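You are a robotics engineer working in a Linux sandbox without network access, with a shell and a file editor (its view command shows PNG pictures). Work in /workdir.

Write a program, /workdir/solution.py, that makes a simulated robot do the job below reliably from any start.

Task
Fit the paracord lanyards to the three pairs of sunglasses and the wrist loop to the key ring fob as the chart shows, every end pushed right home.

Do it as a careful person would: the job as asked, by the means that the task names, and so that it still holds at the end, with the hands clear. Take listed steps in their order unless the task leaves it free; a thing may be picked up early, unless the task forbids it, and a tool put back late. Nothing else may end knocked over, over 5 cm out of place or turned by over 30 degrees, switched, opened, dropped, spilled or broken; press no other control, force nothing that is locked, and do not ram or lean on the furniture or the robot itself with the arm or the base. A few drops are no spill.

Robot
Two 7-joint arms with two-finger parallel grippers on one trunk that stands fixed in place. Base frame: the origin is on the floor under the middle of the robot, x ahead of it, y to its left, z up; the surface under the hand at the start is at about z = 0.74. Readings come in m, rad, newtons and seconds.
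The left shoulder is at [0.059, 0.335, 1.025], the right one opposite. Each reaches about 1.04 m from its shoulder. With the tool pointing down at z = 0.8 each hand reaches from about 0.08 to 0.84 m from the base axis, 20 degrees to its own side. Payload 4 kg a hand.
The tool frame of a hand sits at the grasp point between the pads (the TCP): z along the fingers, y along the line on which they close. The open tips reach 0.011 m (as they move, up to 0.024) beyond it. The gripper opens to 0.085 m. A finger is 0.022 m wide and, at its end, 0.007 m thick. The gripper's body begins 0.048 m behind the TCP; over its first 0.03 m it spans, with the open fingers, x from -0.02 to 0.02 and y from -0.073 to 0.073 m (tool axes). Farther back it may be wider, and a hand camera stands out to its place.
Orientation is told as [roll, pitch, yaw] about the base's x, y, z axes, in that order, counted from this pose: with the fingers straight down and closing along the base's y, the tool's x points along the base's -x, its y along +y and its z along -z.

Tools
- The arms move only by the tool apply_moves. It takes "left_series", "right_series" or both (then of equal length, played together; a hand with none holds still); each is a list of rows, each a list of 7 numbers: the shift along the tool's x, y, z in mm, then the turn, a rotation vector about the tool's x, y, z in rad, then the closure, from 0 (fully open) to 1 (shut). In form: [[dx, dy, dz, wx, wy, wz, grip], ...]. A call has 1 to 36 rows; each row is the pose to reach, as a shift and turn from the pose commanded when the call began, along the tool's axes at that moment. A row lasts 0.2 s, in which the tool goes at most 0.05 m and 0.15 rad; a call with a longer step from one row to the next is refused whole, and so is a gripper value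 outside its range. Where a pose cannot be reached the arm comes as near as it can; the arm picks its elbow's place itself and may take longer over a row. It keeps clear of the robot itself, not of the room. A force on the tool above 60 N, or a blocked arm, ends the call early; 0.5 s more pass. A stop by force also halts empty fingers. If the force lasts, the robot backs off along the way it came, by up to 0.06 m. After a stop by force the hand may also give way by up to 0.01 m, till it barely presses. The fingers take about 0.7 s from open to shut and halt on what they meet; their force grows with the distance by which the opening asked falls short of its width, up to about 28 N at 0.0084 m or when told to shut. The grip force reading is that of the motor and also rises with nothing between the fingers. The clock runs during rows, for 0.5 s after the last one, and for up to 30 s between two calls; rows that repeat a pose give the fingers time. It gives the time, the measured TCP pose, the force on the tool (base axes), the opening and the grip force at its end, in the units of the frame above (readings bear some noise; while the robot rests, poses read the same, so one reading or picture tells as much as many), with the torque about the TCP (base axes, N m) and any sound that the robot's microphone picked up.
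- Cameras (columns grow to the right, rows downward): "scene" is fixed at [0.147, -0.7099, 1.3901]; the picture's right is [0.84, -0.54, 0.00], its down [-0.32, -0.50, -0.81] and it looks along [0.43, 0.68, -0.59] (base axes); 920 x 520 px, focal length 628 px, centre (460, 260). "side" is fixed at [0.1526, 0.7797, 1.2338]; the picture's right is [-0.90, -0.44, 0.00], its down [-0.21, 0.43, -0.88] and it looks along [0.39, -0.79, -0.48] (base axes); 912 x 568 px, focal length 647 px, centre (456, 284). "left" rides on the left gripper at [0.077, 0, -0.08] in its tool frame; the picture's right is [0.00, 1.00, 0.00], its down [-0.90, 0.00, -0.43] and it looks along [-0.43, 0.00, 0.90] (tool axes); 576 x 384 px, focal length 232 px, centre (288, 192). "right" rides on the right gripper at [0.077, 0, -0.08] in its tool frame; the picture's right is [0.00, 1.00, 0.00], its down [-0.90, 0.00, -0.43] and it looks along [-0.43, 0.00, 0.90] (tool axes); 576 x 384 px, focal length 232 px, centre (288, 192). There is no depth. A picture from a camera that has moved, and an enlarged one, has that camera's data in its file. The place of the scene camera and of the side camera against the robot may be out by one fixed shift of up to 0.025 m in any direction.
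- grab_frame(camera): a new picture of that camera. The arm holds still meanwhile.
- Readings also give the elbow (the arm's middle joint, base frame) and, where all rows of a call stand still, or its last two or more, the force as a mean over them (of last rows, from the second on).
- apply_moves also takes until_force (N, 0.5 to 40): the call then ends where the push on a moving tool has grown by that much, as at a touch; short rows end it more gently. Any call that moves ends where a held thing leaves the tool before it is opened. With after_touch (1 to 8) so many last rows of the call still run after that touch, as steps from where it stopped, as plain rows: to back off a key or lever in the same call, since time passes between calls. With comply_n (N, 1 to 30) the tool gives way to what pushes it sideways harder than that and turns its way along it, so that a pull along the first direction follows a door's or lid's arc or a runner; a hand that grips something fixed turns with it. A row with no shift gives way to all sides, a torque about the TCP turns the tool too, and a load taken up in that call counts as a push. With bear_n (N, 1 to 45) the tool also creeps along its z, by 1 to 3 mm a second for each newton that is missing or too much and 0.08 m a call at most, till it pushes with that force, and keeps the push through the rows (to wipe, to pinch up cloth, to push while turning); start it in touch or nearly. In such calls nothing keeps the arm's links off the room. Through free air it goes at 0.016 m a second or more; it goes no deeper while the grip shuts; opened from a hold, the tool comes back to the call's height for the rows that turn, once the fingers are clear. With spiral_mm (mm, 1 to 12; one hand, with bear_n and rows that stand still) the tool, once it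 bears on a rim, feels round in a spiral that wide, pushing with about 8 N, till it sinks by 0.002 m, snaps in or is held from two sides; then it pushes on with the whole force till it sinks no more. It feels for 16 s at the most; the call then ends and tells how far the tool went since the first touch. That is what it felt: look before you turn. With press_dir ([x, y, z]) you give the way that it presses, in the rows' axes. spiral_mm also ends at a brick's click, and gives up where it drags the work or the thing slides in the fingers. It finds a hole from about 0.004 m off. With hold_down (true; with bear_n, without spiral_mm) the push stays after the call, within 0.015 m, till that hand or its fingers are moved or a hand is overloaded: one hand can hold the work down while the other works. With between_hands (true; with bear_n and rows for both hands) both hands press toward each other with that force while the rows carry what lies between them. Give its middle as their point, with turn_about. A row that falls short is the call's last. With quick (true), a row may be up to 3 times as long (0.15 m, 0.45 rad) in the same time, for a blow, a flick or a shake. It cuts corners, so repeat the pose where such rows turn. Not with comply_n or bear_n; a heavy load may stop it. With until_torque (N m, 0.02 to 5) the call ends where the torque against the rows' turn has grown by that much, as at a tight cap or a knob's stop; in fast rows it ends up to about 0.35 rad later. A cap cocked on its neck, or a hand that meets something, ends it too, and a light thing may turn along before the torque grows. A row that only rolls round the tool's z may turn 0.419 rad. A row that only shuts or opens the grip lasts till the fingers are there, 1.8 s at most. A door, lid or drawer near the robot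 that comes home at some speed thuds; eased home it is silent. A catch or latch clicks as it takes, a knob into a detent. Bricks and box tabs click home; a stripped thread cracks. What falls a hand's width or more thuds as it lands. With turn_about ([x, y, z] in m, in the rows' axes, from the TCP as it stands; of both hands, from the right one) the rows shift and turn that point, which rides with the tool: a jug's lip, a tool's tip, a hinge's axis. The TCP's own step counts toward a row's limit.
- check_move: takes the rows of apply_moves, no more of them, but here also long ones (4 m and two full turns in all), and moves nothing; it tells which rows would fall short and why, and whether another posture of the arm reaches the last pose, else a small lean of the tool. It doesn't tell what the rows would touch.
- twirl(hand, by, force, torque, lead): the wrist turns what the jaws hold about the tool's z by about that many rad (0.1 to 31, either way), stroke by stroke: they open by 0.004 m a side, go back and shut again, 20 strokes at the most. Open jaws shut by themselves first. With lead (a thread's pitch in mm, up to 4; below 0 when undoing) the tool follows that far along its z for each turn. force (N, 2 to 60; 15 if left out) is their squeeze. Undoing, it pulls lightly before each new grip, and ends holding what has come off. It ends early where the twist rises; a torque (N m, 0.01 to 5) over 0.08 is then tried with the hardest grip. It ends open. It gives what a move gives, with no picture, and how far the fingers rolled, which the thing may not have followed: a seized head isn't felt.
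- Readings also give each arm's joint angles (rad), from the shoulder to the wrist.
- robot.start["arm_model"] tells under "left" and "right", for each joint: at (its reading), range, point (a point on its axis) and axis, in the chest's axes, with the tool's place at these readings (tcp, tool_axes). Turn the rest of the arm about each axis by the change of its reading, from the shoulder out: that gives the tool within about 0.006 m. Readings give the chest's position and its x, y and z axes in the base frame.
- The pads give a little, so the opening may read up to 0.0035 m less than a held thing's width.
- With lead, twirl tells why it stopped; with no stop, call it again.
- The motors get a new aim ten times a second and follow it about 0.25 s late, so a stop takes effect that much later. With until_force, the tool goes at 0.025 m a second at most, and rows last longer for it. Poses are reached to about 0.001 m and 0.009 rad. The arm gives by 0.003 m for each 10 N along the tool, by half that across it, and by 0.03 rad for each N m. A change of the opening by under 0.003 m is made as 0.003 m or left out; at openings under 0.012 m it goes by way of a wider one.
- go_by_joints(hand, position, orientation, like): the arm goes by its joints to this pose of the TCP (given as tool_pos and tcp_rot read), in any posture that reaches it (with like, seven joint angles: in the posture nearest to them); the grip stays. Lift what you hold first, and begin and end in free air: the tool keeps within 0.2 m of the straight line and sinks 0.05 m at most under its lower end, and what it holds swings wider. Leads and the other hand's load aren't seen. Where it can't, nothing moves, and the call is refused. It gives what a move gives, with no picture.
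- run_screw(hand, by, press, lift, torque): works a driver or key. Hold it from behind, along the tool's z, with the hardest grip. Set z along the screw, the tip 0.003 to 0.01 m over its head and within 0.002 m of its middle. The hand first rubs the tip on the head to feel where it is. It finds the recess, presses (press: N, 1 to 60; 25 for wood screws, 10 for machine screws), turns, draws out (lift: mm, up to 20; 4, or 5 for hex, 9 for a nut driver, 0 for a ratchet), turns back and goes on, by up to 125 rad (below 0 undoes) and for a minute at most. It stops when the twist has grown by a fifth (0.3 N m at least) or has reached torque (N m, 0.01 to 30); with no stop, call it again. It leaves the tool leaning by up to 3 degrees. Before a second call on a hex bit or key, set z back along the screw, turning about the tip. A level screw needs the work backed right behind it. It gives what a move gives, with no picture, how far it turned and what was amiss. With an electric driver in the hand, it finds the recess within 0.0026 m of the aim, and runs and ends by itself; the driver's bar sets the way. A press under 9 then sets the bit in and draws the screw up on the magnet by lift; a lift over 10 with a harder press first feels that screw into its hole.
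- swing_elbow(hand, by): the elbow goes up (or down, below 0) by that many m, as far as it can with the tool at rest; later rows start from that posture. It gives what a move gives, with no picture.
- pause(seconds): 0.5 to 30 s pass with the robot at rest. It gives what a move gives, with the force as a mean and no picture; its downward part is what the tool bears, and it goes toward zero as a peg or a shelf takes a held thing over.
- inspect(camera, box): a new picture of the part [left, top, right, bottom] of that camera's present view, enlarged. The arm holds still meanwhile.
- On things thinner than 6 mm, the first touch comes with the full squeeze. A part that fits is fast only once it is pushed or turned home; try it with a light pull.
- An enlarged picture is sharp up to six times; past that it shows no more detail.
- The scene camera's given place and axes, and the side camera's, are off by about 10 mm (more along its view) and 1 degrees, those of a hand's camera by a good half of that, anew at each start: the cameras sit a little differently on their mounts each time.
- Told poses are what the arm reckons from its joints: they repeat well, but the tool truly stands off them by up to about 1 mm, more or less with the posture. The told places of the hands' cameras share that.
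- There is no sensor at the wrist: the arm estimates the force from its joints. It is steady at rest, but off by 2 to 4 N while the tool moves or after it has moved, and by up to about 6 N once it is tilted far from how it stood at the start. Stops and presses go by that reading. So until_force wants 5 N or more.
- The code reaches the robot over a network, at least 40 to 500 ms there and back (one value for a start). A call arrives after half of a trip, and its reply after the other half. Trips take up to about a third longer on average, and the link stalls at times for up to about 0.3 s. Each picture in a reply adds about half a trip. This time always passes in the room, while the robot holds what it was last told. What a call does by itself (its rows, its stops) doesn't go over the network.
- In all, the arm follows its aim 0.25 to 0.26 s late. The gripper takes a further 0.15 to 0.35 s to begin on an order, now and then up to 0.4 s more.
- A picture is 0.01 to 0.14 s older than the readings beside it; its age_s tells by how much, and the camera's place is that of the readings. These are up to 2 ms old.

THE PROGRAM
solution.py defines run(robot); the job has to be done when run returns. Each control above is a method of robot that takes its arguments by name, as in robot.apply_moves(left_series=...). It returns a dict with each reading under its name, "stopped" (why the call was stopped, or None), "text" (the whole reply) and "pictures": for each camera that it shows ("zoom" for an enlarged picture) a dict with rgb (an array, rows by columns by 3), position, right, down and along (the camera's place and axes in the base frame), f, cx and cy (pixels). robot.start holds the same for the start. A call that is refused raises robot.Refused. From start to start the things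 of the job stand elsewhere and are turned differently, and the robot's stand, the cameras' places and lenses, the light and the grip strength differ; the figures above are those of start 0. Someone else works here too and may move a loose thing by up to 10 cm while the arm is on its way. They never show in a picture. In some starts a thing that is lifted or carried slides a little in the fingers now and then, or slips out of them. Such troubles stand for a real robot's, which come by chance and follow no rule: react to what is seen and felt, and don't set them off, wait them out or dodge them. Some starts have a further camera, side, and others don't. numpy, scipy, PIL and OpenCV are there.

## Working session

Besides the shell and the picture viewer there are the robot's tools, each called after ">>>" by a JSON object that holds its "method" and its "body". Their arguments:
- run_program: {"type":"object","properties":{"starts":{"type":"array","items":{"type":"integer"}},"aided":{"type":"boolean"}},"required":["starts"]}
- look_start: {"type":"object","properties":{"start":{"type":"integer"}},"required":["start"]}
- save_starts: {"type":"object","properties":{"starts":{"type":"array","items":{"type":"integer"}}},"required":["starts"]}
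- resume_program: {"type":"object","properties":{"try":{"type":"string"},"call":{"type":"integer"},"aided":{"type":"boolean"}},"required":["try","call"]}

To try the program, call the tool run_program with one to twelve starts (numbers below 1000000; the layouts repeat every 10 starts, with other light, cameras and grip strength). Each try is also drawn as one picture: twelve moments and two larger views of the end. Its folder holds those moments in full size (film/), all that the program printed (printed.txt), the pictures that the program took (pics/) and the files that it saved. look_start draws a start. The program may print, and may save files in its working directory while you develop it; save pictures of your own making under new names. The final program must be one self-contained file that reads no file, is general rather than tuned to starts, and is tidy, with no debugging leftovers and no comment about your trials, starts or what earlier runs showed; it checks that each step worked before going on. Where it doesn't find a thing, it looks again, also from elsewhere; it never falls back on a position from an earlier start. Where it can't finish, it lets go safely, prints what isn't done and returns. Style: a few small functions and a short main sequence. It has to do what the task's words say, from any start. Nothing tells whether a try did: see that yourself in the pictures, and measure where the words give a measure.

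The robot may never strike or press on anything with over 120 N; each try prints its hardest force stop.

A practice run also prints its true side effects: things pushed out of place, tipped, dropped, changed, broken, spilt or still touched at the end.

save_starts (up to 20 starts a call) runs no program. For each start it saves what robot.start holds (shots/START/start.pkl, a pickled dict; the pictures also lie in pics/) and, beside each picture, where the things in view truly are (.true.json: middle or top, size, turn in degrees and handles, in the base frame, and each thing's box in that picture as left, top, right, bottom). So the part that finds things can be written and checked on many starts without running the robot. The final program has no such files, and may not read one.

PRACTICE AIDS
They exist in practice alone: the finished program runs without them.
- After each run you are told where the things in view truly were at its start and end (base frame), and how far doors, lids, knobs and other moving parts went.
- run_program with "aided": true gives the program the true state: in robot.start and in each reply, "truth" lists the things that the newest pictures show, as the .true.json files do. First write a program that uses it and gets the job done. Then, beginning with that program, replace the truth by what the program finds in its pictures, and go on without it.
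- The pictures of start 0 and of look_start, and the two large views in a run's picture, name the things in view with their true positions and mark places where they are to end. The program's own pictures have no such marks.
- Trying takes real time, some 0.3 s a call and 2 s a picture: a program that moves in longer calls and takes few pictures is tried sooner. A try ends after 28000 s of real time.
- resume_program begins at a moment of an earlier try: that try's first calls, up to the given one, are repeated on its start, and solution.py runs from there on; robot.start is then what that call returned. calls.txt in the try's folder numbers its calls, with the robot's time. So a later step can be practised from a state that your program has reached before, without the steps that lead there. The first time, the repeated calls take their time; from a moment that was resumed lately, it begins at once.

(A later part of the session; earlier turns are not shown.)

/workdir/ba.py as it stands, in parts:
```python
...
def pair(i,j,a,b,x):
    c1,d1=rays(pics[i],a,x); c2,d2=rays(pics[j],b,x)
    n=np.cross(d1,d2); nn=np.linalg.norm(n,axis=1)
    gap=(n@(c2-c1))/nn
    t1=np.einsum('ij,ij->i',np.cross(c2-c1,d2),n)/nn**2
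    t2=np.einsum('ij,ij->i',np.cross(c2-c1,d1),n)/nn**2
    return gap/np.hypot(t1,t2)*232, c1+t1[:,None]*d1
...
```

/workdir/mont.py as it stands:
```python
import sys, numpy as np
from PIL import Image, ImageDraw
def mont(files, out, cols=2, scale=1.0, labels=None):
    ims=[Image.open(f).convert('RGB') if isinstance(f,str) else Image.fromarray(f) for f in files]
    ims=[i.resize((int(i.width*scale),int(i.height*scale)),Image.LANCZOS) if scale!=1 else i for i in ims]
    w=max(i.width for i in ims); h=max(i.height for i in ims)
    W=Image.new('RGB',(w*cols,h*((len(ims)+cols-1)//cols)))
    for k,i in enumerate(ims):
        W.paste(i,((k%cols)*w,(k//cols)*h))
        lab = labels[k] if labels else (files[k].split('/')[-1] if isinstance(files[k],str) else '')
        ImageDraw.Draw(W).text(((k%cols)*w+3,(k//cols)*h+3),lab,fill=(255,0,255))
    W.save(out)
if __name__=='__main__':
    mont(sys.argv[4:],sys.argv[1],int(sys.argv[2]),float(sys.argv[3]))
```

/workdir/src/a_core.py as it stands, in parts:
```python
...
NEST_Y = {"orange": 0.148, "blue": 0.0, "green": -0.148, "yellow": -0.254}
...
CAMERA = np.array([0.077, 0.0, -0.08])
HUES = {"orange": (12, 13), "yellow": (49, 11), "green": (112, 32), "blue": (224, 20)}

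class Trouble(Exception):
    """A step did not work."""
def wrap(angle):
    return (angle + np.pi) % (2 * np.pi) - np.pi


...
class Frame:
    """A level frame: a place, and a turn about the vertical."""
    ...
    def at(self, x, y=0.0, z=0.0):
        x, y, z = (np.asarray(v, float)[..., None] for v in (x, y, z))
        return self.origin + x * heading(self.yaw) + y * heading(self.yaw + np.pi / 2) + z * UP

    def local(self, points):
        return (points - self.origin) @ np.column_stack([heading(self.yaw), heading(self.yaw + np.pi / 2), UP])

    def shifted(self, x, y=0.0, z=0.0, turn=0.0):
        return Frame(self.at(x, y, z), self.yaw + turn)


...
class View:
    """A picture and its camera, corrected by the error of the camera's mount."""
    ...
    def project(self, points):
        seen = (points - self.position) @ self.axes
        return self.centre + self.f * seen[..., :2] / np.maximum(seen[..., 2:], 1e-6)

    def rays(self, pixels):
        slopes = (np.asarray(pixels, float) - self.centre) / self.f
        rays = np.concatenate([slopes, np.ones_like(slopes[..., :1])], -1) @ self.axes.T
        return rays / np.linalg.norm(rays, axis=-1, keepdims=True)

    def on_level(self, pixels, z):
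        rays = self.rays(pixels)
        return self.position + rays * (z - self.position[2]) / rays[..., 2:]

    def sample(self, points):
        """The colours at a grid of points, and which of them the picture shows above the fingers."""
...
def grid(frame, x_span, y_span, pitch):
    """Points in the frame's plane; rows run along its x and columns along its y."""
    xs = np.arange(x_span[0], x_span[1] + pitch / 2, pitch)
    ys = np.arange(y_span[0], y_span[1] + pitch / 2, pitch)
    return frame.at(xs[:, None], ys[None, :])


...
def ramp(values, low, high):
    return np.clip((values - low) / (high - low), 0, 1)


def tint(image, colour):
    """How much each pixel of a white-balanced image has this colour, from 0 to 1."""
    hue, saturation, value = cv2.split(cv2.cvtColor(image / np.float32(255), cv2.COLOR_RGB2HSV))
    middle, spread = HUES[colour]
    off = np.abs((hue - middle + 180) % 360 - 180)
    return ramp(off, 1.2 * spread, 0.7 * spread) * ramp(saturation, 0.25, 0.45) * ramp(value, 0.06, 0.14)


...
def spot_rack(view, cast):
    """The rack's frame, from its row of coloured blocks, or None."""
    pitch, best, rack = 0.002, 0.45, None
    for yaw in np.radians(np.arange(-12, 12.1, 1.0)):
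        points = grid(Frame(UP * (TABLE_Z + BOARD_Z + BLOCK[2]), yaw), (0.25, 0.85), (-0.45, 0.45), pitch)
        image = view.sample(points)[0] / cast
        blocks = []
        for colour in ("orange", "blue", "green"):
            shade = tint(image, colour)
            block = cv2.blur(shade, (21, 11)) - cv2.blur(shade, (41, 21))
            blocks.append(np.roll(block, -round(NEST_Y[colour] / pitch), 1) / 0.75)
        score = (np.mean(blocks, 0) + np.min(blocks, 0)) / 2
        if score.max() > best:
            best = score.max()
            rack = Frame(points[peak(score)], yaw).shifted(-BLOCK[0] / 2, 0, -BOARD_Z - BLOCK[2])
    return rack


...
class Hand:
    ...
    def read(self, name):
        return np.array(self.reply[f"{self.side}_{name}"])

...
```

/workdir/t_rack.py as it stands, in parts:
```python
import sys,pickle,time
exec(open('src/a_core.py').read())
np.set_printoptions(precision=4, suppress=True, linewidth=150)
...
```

View /workdir/v/a.png

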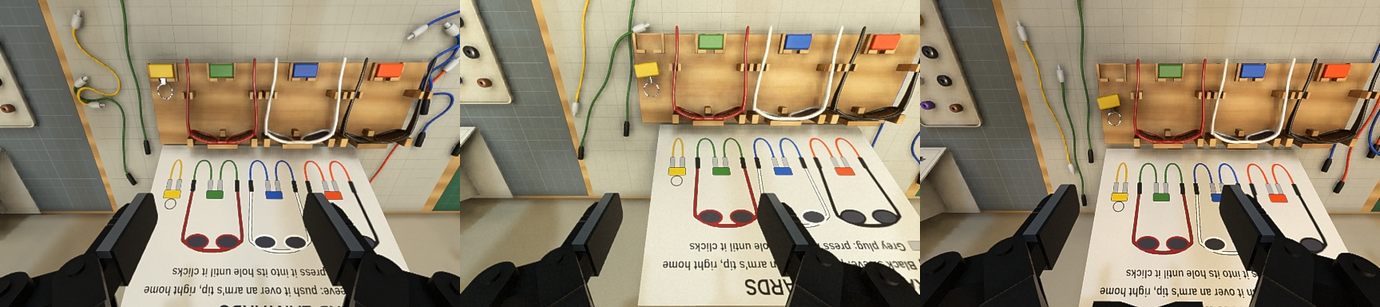

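```bash
cd /workdir; python3 - <<'EOF'
s=open('src/a_core.py').read()
s=s.replace('''        score = (np.mean(blocks, 0) + np.min(blocks, 0)) / 2
''','''        board = np.roll(cv2.blur(tint(image, "wood"), (201, 25)), -25, 0)
        score = (np.mean(blocks, 0) + np.min(blocks, 0)) / 2 * ramp(board, 0.1, 0.3)
''').replace('''"blue": (224, 20)}''','''"blue": (224, 20), "wood": (30, 16)}''').replace("its row of coloured blocks, or None","the row of coloured blocks on its wooden board, or None")
open('src/a_core.py','w').write(s)
EOF
cat > src/b_cal.py <<'EOF'


# ---------------------------------------------------------------- calibration

def features(view, frame):
    """Upright SIFT features of the view's top-down picture: their pixels, rough places and descriptions."""
    pitch, half = 0.0007, 0.2
    colours, shown = view.sample(grid(frame, (-half, half), (-half, half), pitch))
    grey = cv2.createCLAHE(2.0, (6, 6)).apply(cv2.cvtColor(colours, cv2.COLOR_RGB2GRAY).astype(np.uint8))
    sift = cv2.SIFT_create(1500, contrastThreshold=0.015, enable_precise_upscale=True)
    found = sift.detect(grey, cv2.erode(shown.astype(np.uint8), np.ones((15, 15), np.uint8)))
    upright = {key.pt: cv2.KeyPoint(*key.pt, key.size, 0, key.response, key.octave) for key in found}
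    keys, descriptions = sift.compute(grey, list(upright.values()))
    if len(keys) < 10:
        raise Trouble("the camera shows too little to calibrate it")
    spots = np.array([key.pt for key in keys]) * pitch - half
    places = frame.at(spots[:, 1], spots[:, 0])
    return view.project(places), places, descriptions


def matches(one, other):
    """The pixels of the features that two views share."""
    near = np.linalg.norm(one[1][:, None] - other[1][None], axis=2) < 0.04
    pairs = cv2.BFMatcher().knnMatch(one[2], other[2], k=2, mask=near.astype(np.uint8))
    good = [pair[0] for pair in pairs if len(pair) == 2 and pair[0].distance < 0.7 * pair[1].distance]
    return one[0][[m.queryIdx for m in good]], other[0][[m.trainIdx for m in good]]


def solve_mount(pictures, frame):
    """The error of the camera's mount that makes the rays to shared features meet."""
    found = [features(View(picture, np.zeros(6)), frame) for picture in pictures]
    shared = [(i, j, *matches(found[i], found[j])) for i in range(len(found)) for j in range(i)]

    def misses(mount):
        views, gaps = [View(picture, mount) for picture in pictures], []
        for i, j, pixels_i, pixels_j in shared:
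            rays_i, rays_j = views[i].rays(pixels_i), views[j].rays(pixels_j)
            base = views[j].position - views[i].position
            spread = np.hypot(*(np.linalg.norm(np.cross(rays, base), axis=1) for rays in (rays_i, rays_j)))
            gaps.append(views[i].f * np.cross(rays_i, rays_j) @ base / spread)
        return np.concatenate(gaps)

    mount = np.zeros(6)
    for scale in (3.0, 1.0, 0.3):
        fit = least_squares(misses, mount, loss="cauchy", f_scale=scale, x_scale=0.01)
        mount = fit.x
    return mount, np.count_nonzero(np.abs(fit.fun) < 0.5), len(fit.fun)
EOF
cat > t_cal.py <<'EOF'
import sys,pickle,time
exec(open('src/a_core.py').read()+open('src/b_cal.py').read())
np.set_printoptions(precision=1, suppress=True, linewidth=150)
M={}
for s in [0,1,2,4,5,6,7,8,9,13]:
    D=pickle.load(open(f'runs/009_start{s}/data.pkl','rb'))
    for c,o in(('left',1),('right',-1)):
        d=D[c]
        r=spot_rack(View(d['top'],np.zeros(6)),d['cast'])
        if abs(r.origin[0]-d['rack'][0][0])>0.01: print(s,c,'now',r.origin*1000); continue
        C=r.shifted(0.04,(0.22 if o>0 else -0.286)-0.05*o,0.012)
        t=time.time()
        m,n,N=solve_mount(d['cal'],C)
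        t=time.time()-t
        alt=[solve_mount([d['cal'][i] for i in I],C)[0] for I in([0,1,2,3,5,6],[0,1,2,4,5,6])]
        M[s,c]=m
        print(s,c,m*1000,n,N,round(t,1),(alt[0]-m)*1000,(alt[1]-m)*1000)
pickle.dump(M,open('v/mounts.pkl','wb'))
EOF
python3 t_cal.py
```

```text
0 left [ 0.4 -3.4 -8.   7.7  1.7 -6.9] 690 1665 1.7 [ 0.  -0.3 -0.3 -2.7 -0.6  1.2] [-0.1  0.1 -0.1  0.9  0.3 -0.3]
0 right now [471.  12. 740.]
1 left [ 2.8  4.2 -0.8  6.2 -8.6  6.7] 787 2189 1.6 [-0.   0.  -0.6 -0.7  0.1  0.2] [-0.1 -0.1  0.1  0.2  0.4 -0.2]
1 right [ 4.3 -1.5  1.8 -0.3  6.7 -3. ] 637 1754 1.5 [-0.   0.2 -0.3 -0.3  0.2 -0.6] [-0.  -0.2  0.2 -0.5  0.2 -0.3]
2 left [-0.1 -3.8  3.  -3.1  4.5 -3.8] 756 2003 1.5 [ 0.1 -0.7  1.  -1.  -0.4  0.3] [ 0.   0.1 -0.4 -0.4 -0.1  0.3]
2 right [ 0.7 -2.   1.9  1.4  2.   1. ] 747 2048 1.5 [ 0.1  0.7 -0.3  2.2 -0.7  0.9] [-0.   0.   0.1  0.2  0.1  0. ]
4 left [-3.5  2.6  1.4 -1.2 -8.2  6.6] 669 1492 1.7 [-0.6  1.4 -1.2  0.6  2.9  0.8] [-0.4  0.4  0.7  2.4  1.4 -0.8]
4 right now [427.  62. 740.]
5 left [ -3.   -1.5 -12.2 -11.2  -3.4  -1. ] 560 1723 1.5 [-0.1 -0.1  0.2  0.3  0.5 -0. ] [ 0.1  0.  -0.2 -0.5 -0.4  0.2]
5 right [-2.5  4.5  7.6 -1.  -5.6  9.7] 406 1327 1.5 [-0.1 -0.3  1.7  1.6  0.1  0.6] [-0.  -0.2 -0.4 -1.5  0.1 -0.6]
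6 left [ 0.4 -1.7 -0.8  9.5  6.8 -9.6] 581 1637 1.7 [-0.2  0.5 -0.1  1.1  0.6 -0.3] [ 0.  -0.4 -0.2 -1.4 -0.4  0.4]
6 right [ -4.8   0.8   7.  -12.3  10.3  -4.3] 562 1494 1.4 [ 0.1  0.3 -0.8  0.1 -0.3  0.2] [ 0.   0.1  0.3  0.8 -0.1 -0. ]
7 left [ -0.4  -0.6 -13.6  -8.7  -8.6  -8.1] 564 1598 1.5 [-0.1  1.  -1.5  0.9  0.2 -0.3] [-0.1 -0.1  0.6  0.6  0.3 -0.2]
7 right [-1.5 -5.   4.7 -1.8 -2.7  8.4] 692 1880 1.6 [ 0.2  0.1 -0.2 -0.  -0.6 -0.5] [-0.1 -0.4 -0.2 -1.9  0.5 -0.9]
8 left [ 1.4  1.2 -7.8 18.6  3.4 -7.8] 523 1492 1.5 [ 0.1 -0.1 -0.3 -1.  -0.5  0.4] [-0.1  0.2  0.4  1.4  0.4 -0.5]
8 right [ 5.8  3.8 -6.9 -1.3 -0.9  1.9] 898 2212 1.6 [ 0.   0.1 -0.5 -0.7  0.1 -0.2] [ 0.1  0.2  0.4  1.8 -0.4  0.9]
9 left [ 0.4 -3.6  2.3  3.5 11.5  7.7] 391 1270 1.4 [ 0.   0.3 -0.8 -0.5 -0.2  0.4] [-0.  -0.   0.4  0.4  0.1 -0.2]
9 right [-1.3 -5.6 -5.1 -2.6 -7.5 -4.3] 651 1612 1.6 [ 0.1  0.1 -0.1  0.  -0.5 -0.3] [-0.1 -0.3 -0.1 -1.1  0.3 -0.8]
13 left [ 3.  -4.   3.7  4.   2.5  5. ] 461 1348 1.3 [-0.1  0.7 -0.6  1.3  0.4 -0.2] [ 0.  -0.1  0.3 -0.2 -0.1  0.1]
13 right now [471.  64. 740.]
```

```bash
cd /workdir; cat > t_show.py <<'EOF'
import sys,pickle,time
exec(open('src/a_core.py').read())
from mont import mont
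M=pickle.load(open('v/mounts.pkl','rb'))
ims=[];lab=[]
for s,c in [(0,'left'),(4,'left'),(7,'left'),(8,'left'),(7,'right'),(9,'right')]:
    d=pickle.load(open(f'runs/009_start{s}/data.pkl','rb'))[c]
    for p in (d['survey'][1],d['close'][0 if c=='right' else 1],d['unit'][0 if c=='left' else 2]): ims.append(p['rgb']); lab.append(f'{s}{c}')
mont(ims,'v/a.png',3,0.85,lab)
EOF
python3 t_show.py
```

```text
(no output)
```

View /workdir/v/a.png

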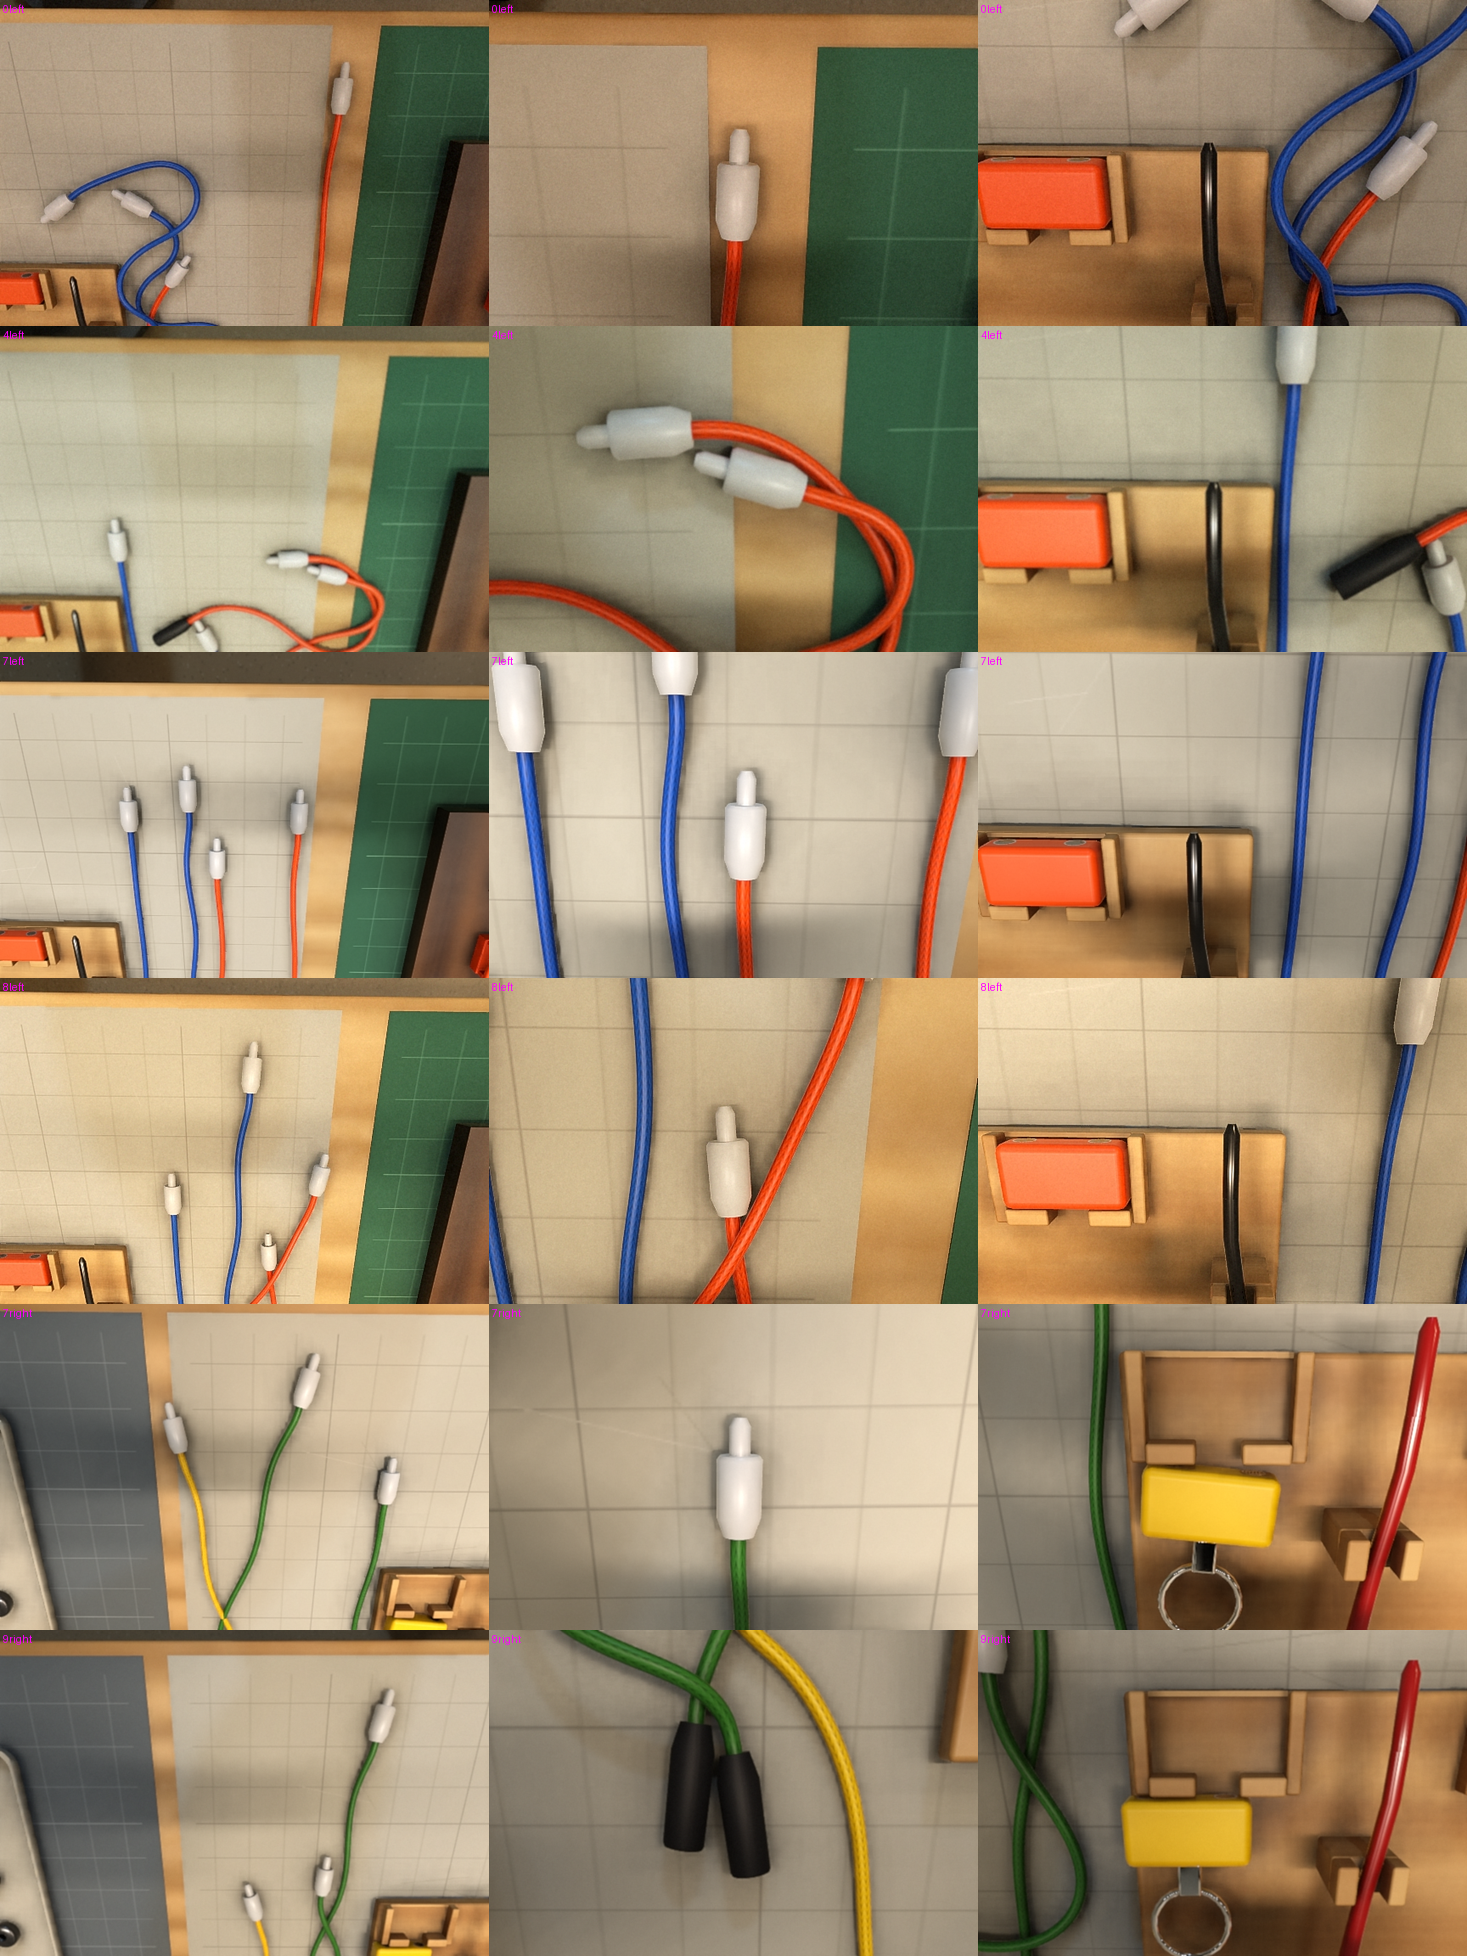

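```bash
cd /workdir; python3 - <<'EOF'
s=open('src/a_core.py').read()
a=s.index("HUES = "); b=s.index("\n",a)
s=s[:a]+'''# Hue and its spread in degrees, and the least saturation.
HUES = {"orange": (10, 11, 0.62), "yellow": (49, 11, 0.64), "green": (110, 30, 0.35),
        "blue": (224, 20, 0.38), "wood": (30, 16, 0.35)}'''+s[b:]
s=s.replace("middle, spread = HUES[colour]","middle, spread, least = HUES[colour]").replace("ramp(saturation, 0.25, 0.45) * ramp(value, 0.06, 0.14)","ramp(saturation, least - 0.1, least + 0.1) * ramp(value, 0.08, 0.18)")
open('src/a_core.py','w').write(s)
EOF
cat > src/c_ends.py <<'EOF'


# ---------------------------------------------------------------- finding the cords' ends

RADIUS = 0.006
# The outline of an end, from where the cord enters it: distance along it, and radius.
OUTLINE = {"plug": [(0, 0.004), (0.0047, 0.006), (0.0212, 0.006), (0.0214, 0.0028), (0.028, 0.0028), (0.030, 0.0018)],
           "sleeve": [(0, 0.004), (0.007, 0.006), (0.033, 0.006)]}
LENGTH = {"plug": 0.030, "sleeve": 0.033}


@dataclass
class End:
    """A plug or sleeve. Its frame lies where the cord enters it, and points away from the cord."""
    frame: Frame
    colour: str
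    kind: str
    score: float


class Plan:
    """A picture seen from straight above, at one height."""
    PITCH = 0.0005

    def __init__(self, view, cast, z):
        height, width = view.rgb.shape[:2]
        lowest = min(height, view.centre[1] + 0.13 * view.f)
        corners = view.on_level([(0, 0), (width, 0), (0, lowest), (width, lowest)], z)
        self.view, self.corner, far = view, corners.min(0), corners.max(0)
        self.points = grid(Frame(self.corner, 0.0), (0, far[0] - self.corner[0]), (0, far[1] - self.corner[1]), self.PITCH)
        colours, self.shown = view.sample(self.points)
        self.image = cv2.GaussianBlur(colours / cast, (0, 0), 0.6)
        self.log = np.log(self.image + 12)
        brightest, dullest = self.image.max(2), self.image.min(2)
        pale = ramp(dullest / (brightest + 1), 0.55, 0.7)
        level = np.percentile(brightest[self.shown & (pale > 0.5)], 65) if (pale[self.shown] > 0.5).any() else 160
        self.body = {"plug": pale * ramp(brightest / level, 0.35, 0.55), "sleeve": ramp(brightest / level, 0.42, 0.28)}
        self.cords = {colour: cv2.morphologyEx(tint(self.image, colour), cv2.MORPH_TOPHAT, np.ones((29, 29))) * self.shown
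                      for colour in NEST_Y}

    def read(self, layer, points):
        """The layer's values at these points of the base frame; zero outside."""
        cells = ((points - self.corner)[..., 1::-1] / self.PITCH).astype(np.float32)
        flat = cells.reshape(-1, cells.shape[-2], 2)
        values = np.concatenate([cv2.remap(layer.astype(np.float32, copy=False), flat[k:k + 30000], None, cv2.INTER_LINEAR)
                                 for k in range(0, len(flat), 30000)])
        return values.reshape(cells.shape[:-1] + layer.shape[2:])


def placed(origins, yaws, shape):
    """The points of a flat shape, laid down at each of these origins with its yaw."""
    cos, sin = np.cos(yaws)[:, None], np.sin(yaws)[:, None]
    x, y = np.asarray(shape, float).T
    return origins[:, None] + np.stack([cos * x - sin * y, sin * x + cos * y, 0 * cos * x], -1)


def patch(xs, ys):
    return [(x, y) for x in xs for y in ys]


def cord_stops(plan, colour):
    """Frames where a cord of this colour stops short."""
    cord = plan.cords[colour]
    solid = (cord > 0.5).astype(np.uint8)
    rim = plan.points[(solid > cv2.erode(solid, np.ones((2, 2), np.uint8)))][::2]
    if not len(rim):
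        return []
    yaws = np.tile(np.radians(np.arange(0, 360, 15)), len(rim))
    origins = np.repeat(rim, 24, 0)
    behind = plan.read(cord, placed(origins, yaws, patch(-0.001 * np.arange(1, 10, 2), [-0.001, 0.001]))).mean(1)
    ahead = plan.read(cord, placed(origins, yaws, patch([0.002, 0.005, 0.009], [-0.003, 0, 0.003]))).mean(1)
    scores, stops = behind - 2.5 * ahead, []
    while scores.max() > 0.55 and len(stops) < 25:
        best = scores.argmax()
        stops.append(Frame(origins[best], yaws[best]))
        same = (np.linalg.norm(origins - origins[best], axis=1) < 0.007) & (np.abs(wrap(yaws - yaws[best])) < 1.0)
        scores[same] = 0
    return stops


def outline_score(plan, origins, yaws, colour, kind):
    """How well an end of this kind, at each of these poses, explains the picture."""
    sight = Frame(origins.mean(0), yaws.mean()).local(plan.view.position)
    slant, widen = abs(sight[0] / sight[2]), np.hypot(1, sight[1] / sight[2])
    along = np.linspace(0.002, LENGTH[kind] - 0.002, 14)
    along = along[np.abs(along - 0.0213) > 0.001 + RADIUS * slant] if kind == "plug" else along
    radius = np.interp(along, *zip(*OUTLINE[kind])) * widen
    front = LENGTH[kind] + OUTLINE[kind][-1][1] * slant
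    rim = np.vstack([np.c_[along, radius], np.c_[along, -radius], [(front, -0.001), (front, 0.001)]])
    outward = 0.0008 * np.array([(0, 1)] * len(along) + [(0, -1)] * len(along) + [(1, 0)] * 2)
    step = plan.read(plan.log, placed(origins, yaws, rim - outward)) - plan.read(plan.log, placed(origins, yaws, rim + outward))
    edge = np.tanh(np.maximum(step.max(2), -0.5 * step.min(2)) / 0.2 if kind == "plug" else -step.min(2) / 0.7)
    inside = placed(origins, yaws, patch(np.linspace(0.002, LENGTH[kind] - 0.011, 6), [-0.0025, 0, 0.0025]))
    hidden = 0.002 * slant if sight[0] > 0 else 0.0
    cord = placed(origins, yaws, patch(-0.001 * np.array([1, 2, 4]) - hidden, [-0.0012, 0.0012]))
    whole = plan.read(plan.shown, placed(origins, yaws, rim)).min(1)
    return edge.mean(1) * plan.read(plan.body[kind], inside).mean(1) ** 2 * plan.read(plan.cords[colour], cord).mean(1) * whole


def fit_end(plan, frame, colour, kind):
    for shift, turn in ((0.001, 0.1), (0.0005, 0.04), (0.00025, 0.015)):
        x, y, spin = (v.ravel() for v in np.meshgrid(*[shift * np.arange(-2, 3)] * 2, turn * np.arange(-5, 6)))
        origins, yaws = frame.at(x, y), frame.yaw + spin
        scores = outline_score(plan, origins, yaws, colour, kind)
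        frame = Frame(origins[scores.argmax()], yaws[scores.argmax()])
        if scores.max() < 0.1:
            break
    return End(frame, colour, kind, scores.max())


def distinct(ends):
    kept = []
    for end in sorted(ends, key=lambda end: -end.score):
        if all(np.linalg.norm(end.frame.at(0.012) - other.frame.at(0.012)) > 0.009 for other in kept):
            kept.append(end)
    return kept


def find_ends(plan, least=0.3):
    fits = [fit_end(plan, stop, colour, kind) for colour in NEST_Y for stop in cord_stops(plan, colour) for kind in OUTLINE]
    return distinct(end for end in fits if end.score > least)
EOF
cat > t_ends.py <<'EOF'
import sys,pickle,time
exec(open('src/a_core.py').read()+open('src/c_ends.py').read())
from mont import mont
np.set_printoptions(precision=1, suppress=True, linewidth=150)
M=pickle.load(open('v/mounts.pkl','rb'))
def draw(plan,ends):
    im=plan.view.rgb.copy()
    for e in ends:
        o=np.array(OUTLINE[e.kind]); o=np.vstack([o,o[::-1]*[1,-1]])
        px=plan.view.project(e.frame.at(o[:,0],o[:,1]))
        cv2.polylines(im,[(px*16).astype(np.int32)],True,(255,0,255),1,cv2.LINE_AA,4)
        cv2.putText(im,f'{e.colour[0]}{e.kind[0]}{e.score:.2f}',tuple(px[0].astype(int)+[8,0]),0,0.5,(255,255,0) if e.score>0.3 else (0,255,255),1)
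    return im
if __name__=='__main__':
  ims=[];lab=[];T=0;n=0;errs={'survey':[],'close':[]}
  for (s,c),m in M.items():
    D=pickle.load(open(f'runs/009_start{s}/data.pkl','rb')); d=D[c]
    tr=[t for t in D['truth'] if 'size' in t]
    out=[]
    for key in('survey','close'):
      for k,p in enumerate(d[key]):
        t=time.time()
        plan=Plan(View(p,m),d['cast'],0.746); ends=find_ends(plan,0.15)
        T+=time.time()-t;n+=1
        ims.append(draw(plan,ends)); lab.append(f'{s}{c}{key}{k}')
        used=set()
        for t in tr:
            P=np.array(t['centre']); 
            if plan.read(plan.shown,(P+0.02*np.array([[1,1,0],[1,-1,0],[-1,1,0],[-1,-1,0]]))[None]).min()<1: continue
            best=[(np.linalg.norm(e.frame.at(LENGTH[e.kind]/2)-P),i) for i,e in enumerate(ends) if t['name']==f'{e.colour} cord {e.kind}']
            if not best or min(best)[0]>0.006: out.append(f'MISS {key}{k} {t["name"]} {P*1000}'); continue
            e=ends[min(best)[1]]; 
            errs[key].append([*(e.frame.local(P)[:2]-[LENGTH[e.kind]/2,0])*1000,np.degrees(wrap(e.frame.yaw-np.radians(t['yaw']+90+180*0))+np.pi/2)%180-90,e.score,e.kind=='plug'])
            if e.score<0.4: out.append(f'low {key}{k} {t["name"]} {e.score:.2f}')
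    print(s,c,out)
  print(T/n)
  for k,e in errs.items():
    e=np.array(e)
    for pl in(0,1): q=e[e[:,4]==pl]; print(k,pl,len(q),q.mean(0),q.std(0),abs(q).max(0))
  pickle.dump((ims,lab),open('v/ims.pkl','wb'))
EOF
python3 t_ends.py
```

```text
0 left ['MISS survey0 blue cord sleeve [554. 270. 746.]']
1 left []
1 right []
2 left []
2 right []
4 left []
5 left []
5 right []
6 left []
6 right []
7 left []
7 right []
8 left ['MISS survey0 orange cord sleeve [794. 306. 749.]']
8 right []
9 left []
9 right []
13 left []
0.12450421815631034
survey 0 16 [-0.6 -0.1 -2.7  0.8  0. ] [1.2 0.7 7.1 0.1 0. ] [ 2.2  1.4 28.8  0.9  0. ]
survey 1 47 [ 0.7 -0.2  0.5  0.9  1. ] [1.1 0.6 3.7 0.1 0. ] [ 3.   1.3 24.4  1.   1. ]
close 0 5 [ 0.3  0.2 -8.3  0.7  0. ] [ 0.6  0.5 10.6  0.2  0. ] [ 1.   0.8 27.5  0.9  0. ]
close 1 39 [ 0.1 -0.1 -0.2  1.   1. ] [0.6 0.6 0.5 0.  0. ] [1.5 1.3 1.7 1.  1. ]
```

```bash
cd /workdir && ls && cat src/a_core.py
```

```text
ba.py
base.py
colors.py
geo.py
mont.py
pics
runs
shots
solution.py
src
start0
t_cal.py
t_ends.py
t_rack.py
t_show.py
v
"""Fit the lanyards to three pairs of sunglasses and the wrist loop to the key ring fob."""
from dataclasses import dataclass

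import cv2
import numpy as np
from scipy.optimize import least_squares
from scipy.spatial.transform import Rotation

UP = np.array([0.0, 0.0, 1.0])
TABLE_Z = 0.74
# The rack's frame: origin on the table under the middle of the blue block's face,
# x the way the ends are pushed on, y to the left.
NEST_Y = {"orange": 0.148, "blue": 0.0, "green": -0.148, "yellow": -0.254}
BLOCK = (0.022, 0.042, 0.016)
BOARD_Z, HOLE_Z, TIP_Z = 0.012, 0.020, 0.040
HOLE_Y, TIP_Y, TIP_X = 0.0125, 0.056, -0.009
CAMERA = np.array([0.077, 0.0, -0.08])
# Hue and its spread in degrees, and the least saturation.
HUES = {"orange": (10, 11, 0.62), "yellow": (49, 11, 0.64), "green": (110, 30, 0.35),
        "blue": (224, 20, 0.38), "wood": (30, 16, 0.35)}


class Trouble(Exception):
    """A step did not work."""


def wrap(angle):
    return (angle + np.pi) % (2 * np.pi) - np.pi


def heading(yaw):
    return np.array([np.cos(yaw), np.sin(yaw), 0.0])


@dataclass
class Frame:
    """A level frame: a place, and a turn about the vertical."""
    origin: np.ndarray
    yaw: float

    def at(self, x, y=0.0, z=0.0):
        x, y, z = (np.asarray(v, float)[..., None] for v in (x, y, z))
        return self.origin + x * heading(self.yaw) + y * heading(self.yaw + np.pi / 2) + z * UP

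    def local(self, points):
        return (points - self.origin) @ np.column_stack([heading(self.yaw), heading(self.yaw + np.pi / 2), UP])

    def shifted(self, x, y=0.0, z=0.0, turn=0.0):
        return Frame(self.at(x, y, z), self.yaw + turn)


# ---------------------------------------------------------------- pictures

class View:
    """A picture and its camera, corrected by the error of the camera's mount."""

    def __init__(self, picture, mount):
        told = np.column_stack([picture["right"], picture["down"], picture["along"]])
        self.picture = picture
        self.rgb = picture["rgb"]
        self.position = picture["position"] + told @ mount[:3]
        self.axes = told @ Rotation.from_rotvec(mount[3:]).as_matrix()
        self.f = picture["f"]
        self.centre = np.array([picture["cx"], picture["cy"]]) - 0.5

    def project(self, points):
        seen = (points - self.position) @ self.axes
        return self.centre + self.f * seen[..., :2] / np.maximum(seen[..., 2:], 1e-6)

    def rays(self, pixels):
        slopes = (np.asarray(pixels, float) - self.centre) / self.f
        rays = np.concatenate([slopes, np.ones_like(slopes[..., :1])], -1) @ self.axes.T
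        return rays / np.linalg.norm(rays, axis=-1, keepdims=True)

    def on_level(self, pixels, z):
        rays = self.rays(pixels)
        return self.position + rays * (z - self.position[2]) / rays[..., 2:]

    def sample(self, points):
        """The colours at a grid of points, and which of them the picture shows above the fingers."""
        pixels = self.project(points).astype(np.float32)
        height, width = self.rgb.shape[:2]
        lowest = min(height - 1, self.centre[1] + 0.13 * self.f)
        shown = ((pixels >= 0) & (pixels <= [width - 1, lowest])).all(-1)
        colours = cv2.remap(self.rgb.astype(np.float32), pixels, None, cv2.INTER_LINEAR,
                            borderMode=cv2.BORDER_REPLICATE)
        return colours, shown


def grid(frame, x_span, y_span, pitch):
    """Points in the frame's plane; rows run along its x and columns along its y."""
    xs = np.arange(x_span[0], x_span[1] + pitch / 2, pitch)
    ys = np.arange(y_span[0], y_span[1] + pitch / 2, pitch)
    return frame.at(xs[:, None], ys[None, :])


def colour_cast(rgb):
    """The camera's colour for grey, taken from the pale mat that fills much of the picture."""
    pixels = rgb[:220:2, ::2].reshape(-1, 3).astype(np.float32) + 1
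    pale = pixels[(pixels.min(1) > 0.62 * pixels.max(1)) & (pixels.min(1) > 70)]
    return np.median(pale / pale.mean(1, keepdims=True), 0) if len(pale) else np.ones(3, np.float32)


def ramp(values, low, high):
    return np.clip((values - low) / (high - low), 0, 1)


def tint(image, colour):
    """How much each pixel of a white-balanced image has this colour, from 0 to 1."""
    hue, saturation, value = cv2.split(cv2.cvtColor(image / np.float32(255), cv2.COLOR_RGB2HSV))
    middle, spread, least = HUES[colour]
    off = np.abs((hue - middle + 180) % 360 - 180)
    return ramp(off, 1.2 * spread, 0.7 * spread) * ramp(saturation, least - 0.1, least + 0.1) * ramp(value, 0.08, 0.18)


def peak(scores):
    return np.unravel_index(np.argmax(scores), scores.shape)


def spot_rack(view, cast):
    """The rack's frame, from the row of coloured blocks on its wooden board, or None."""
    pitch, best, rack = 0.002, 0.45, None
    for yaw in np.radians(np.arange(-12, 12.1, 1.0)):
        points = grid(Frame(UP * (TABLE_Z + BOARD_Z + BLOCK[2]), yaw), (0.25, 0.85), (-0.45, 0.45), pitch)
        image = view.sample(points)[0] / cast
        blocks = []
        for colour in ("orange", "blue", "green"):
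            shade = tint(image, colour)
            block = cv2.blur(shade, (21, 11)) - cv2.blur(shade, (41, 21))
            blocks.append(np.roll(block, -round(NEST_Y[colour] / pitch), 1) / 0.75)
        board = np.roll(cv2.blur(tint(image, "wood"), (201, 25)), -25, 0)
        score = (np.mean(blocks, 0) + np.min(blocks, 0)) / 2 * ramp(board, 0.1, 0.3)
        if score.max() > best:
            best = score.max()
            rack = Frame(points[peak(score)], yaw).shifted(-BLOCK[0] / 2, 0, -BOARD_Z - BLOCK[2])
    return rack


# ---------------------------------------------------------------- the hands

def tool_axes(roll, pitch, yaw):
    return Rotation.from_euler("xyz", [roll, pitch, yaw]).as_matrix() @ np.diag([-1.0, 1.0, -1.0])


class Hand:
    """One arm with its gripper and camera. A pose is x, y, z, roll, pitch and an unwrapped yaw."""

    def __init__(self, robot, side):
        self.robot, self.side = robot, side
        self.out = 1 if side == "left" else -1
        self.reply = robot.start
        self.aim = np.array([*self.read("tool_pos"), *self.read("tcp_rot")])
        self.opening = 0.085
        self.mount = np.zeros(6)
        self.cast = colour_cast(robot.start["pictures"][side]["rgb"])
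        self.first_picture, self.first_pose = robot.start["pictures"][side], self.aim.copy()

    def read(self, name):
        return np.array(self.reply[f"{self.side}_{name}"])

    @property
    def place(self):
        return self.read("tool_pos")

    def move(self, place=None, yaw=None, roll=0.0, pitch=0.0, step=0.035, rest=0, **options):
        """Go in a straight line; tells whether the hand got there."""
        goal = np.array([*(self.aim[:3] if place is None else place), roll, pitch,
                         self.aim[5] if yaw is None else yaw])
        turn = np.linalg.norm(goal[3:] - self.aim[3:])
        count = int(max(1, np.ceil(np.linalg.norm(goal[:3] - self.aim[:3]) / step), np.ceil(turn / 0.13)))
        poses = [*np.linspace(self.aim, goal, count + 1)[1:], *[goal] * rest]
        batch = 20 if turn > 2.5 else 36
        return all(self.play(poses[k:k + batch], **options) for k in range(0, len(poses), batch))

    def play(self, poses, **options):
        axes = tool_axes(*self.aim[3:])
        rows = [[*(1000 * axes.T @ (pose[:3] - self.aim[:3])),
                 *Rotation.from_matrix(axes.T @ tool_axes(*pose[3:])).as_rotvec(),
                 1 - self.opening / 0.085] for pose in poses]
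        self.reply = self.robot.apply_moves(**{f"{self.side}_series": np.array(rows).tolist()}, **options)
        self.aim = poses[-1].copy()
        turn_left = wrap(self.aim[3:] - self.read("tcp_rot"))
        short = np.abs(turn_left).max() > 0.04 or "out of reach" in self.reply["text"]
        if short:
            self.aim[3:] -= turn_left
        if short or self.reply["stopped"]:
            self.aim[:3] = self.place
        return not (short or self.reply["stopped"])

    def grip(self, opening):
        self.opening = opening
        self.play([self.aim])

    def hover(self, frame, height, back=0.0, roll=0.0):
        """Bring the camera this high over the frame's origin and this far behind it."""
        camera = frame.at(-back, -height * np.tan(roll), height)
        place = camera - tool_axes(roll, 0, frame.yaw) @ CAMERA
        return self.move(place, frame.yaw, roll, rest=1)

    def look(self, at=None, zoom=1.0):
        """A new picture, enlarged round a point if one is given."""
        if at is None:
            return View(self.robot.grab_frame(camera=self.side)["pictures"][self.side], self.mount)
        as_at_first = self.first_pose[:3] + tool_axes(*self.first_pose[3:]) @ tool_axes(*self.aim[3:]).T @ (at - self.place)
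        whole = View(self.first_picture, self.mount)
        full = np.array(whole.rgb.shape[1::-1])
        size = (full / zoom).round()
        corner = np.clip(whole.project(as_at_first) - size / 2, 0, full - size).round()
        box = [int(v) for v in (*corner, *(corner + size))]
        return View(self.robot.inspect(camera=self.side, box=box)["pictures"]["zoom"], self.mount)
```

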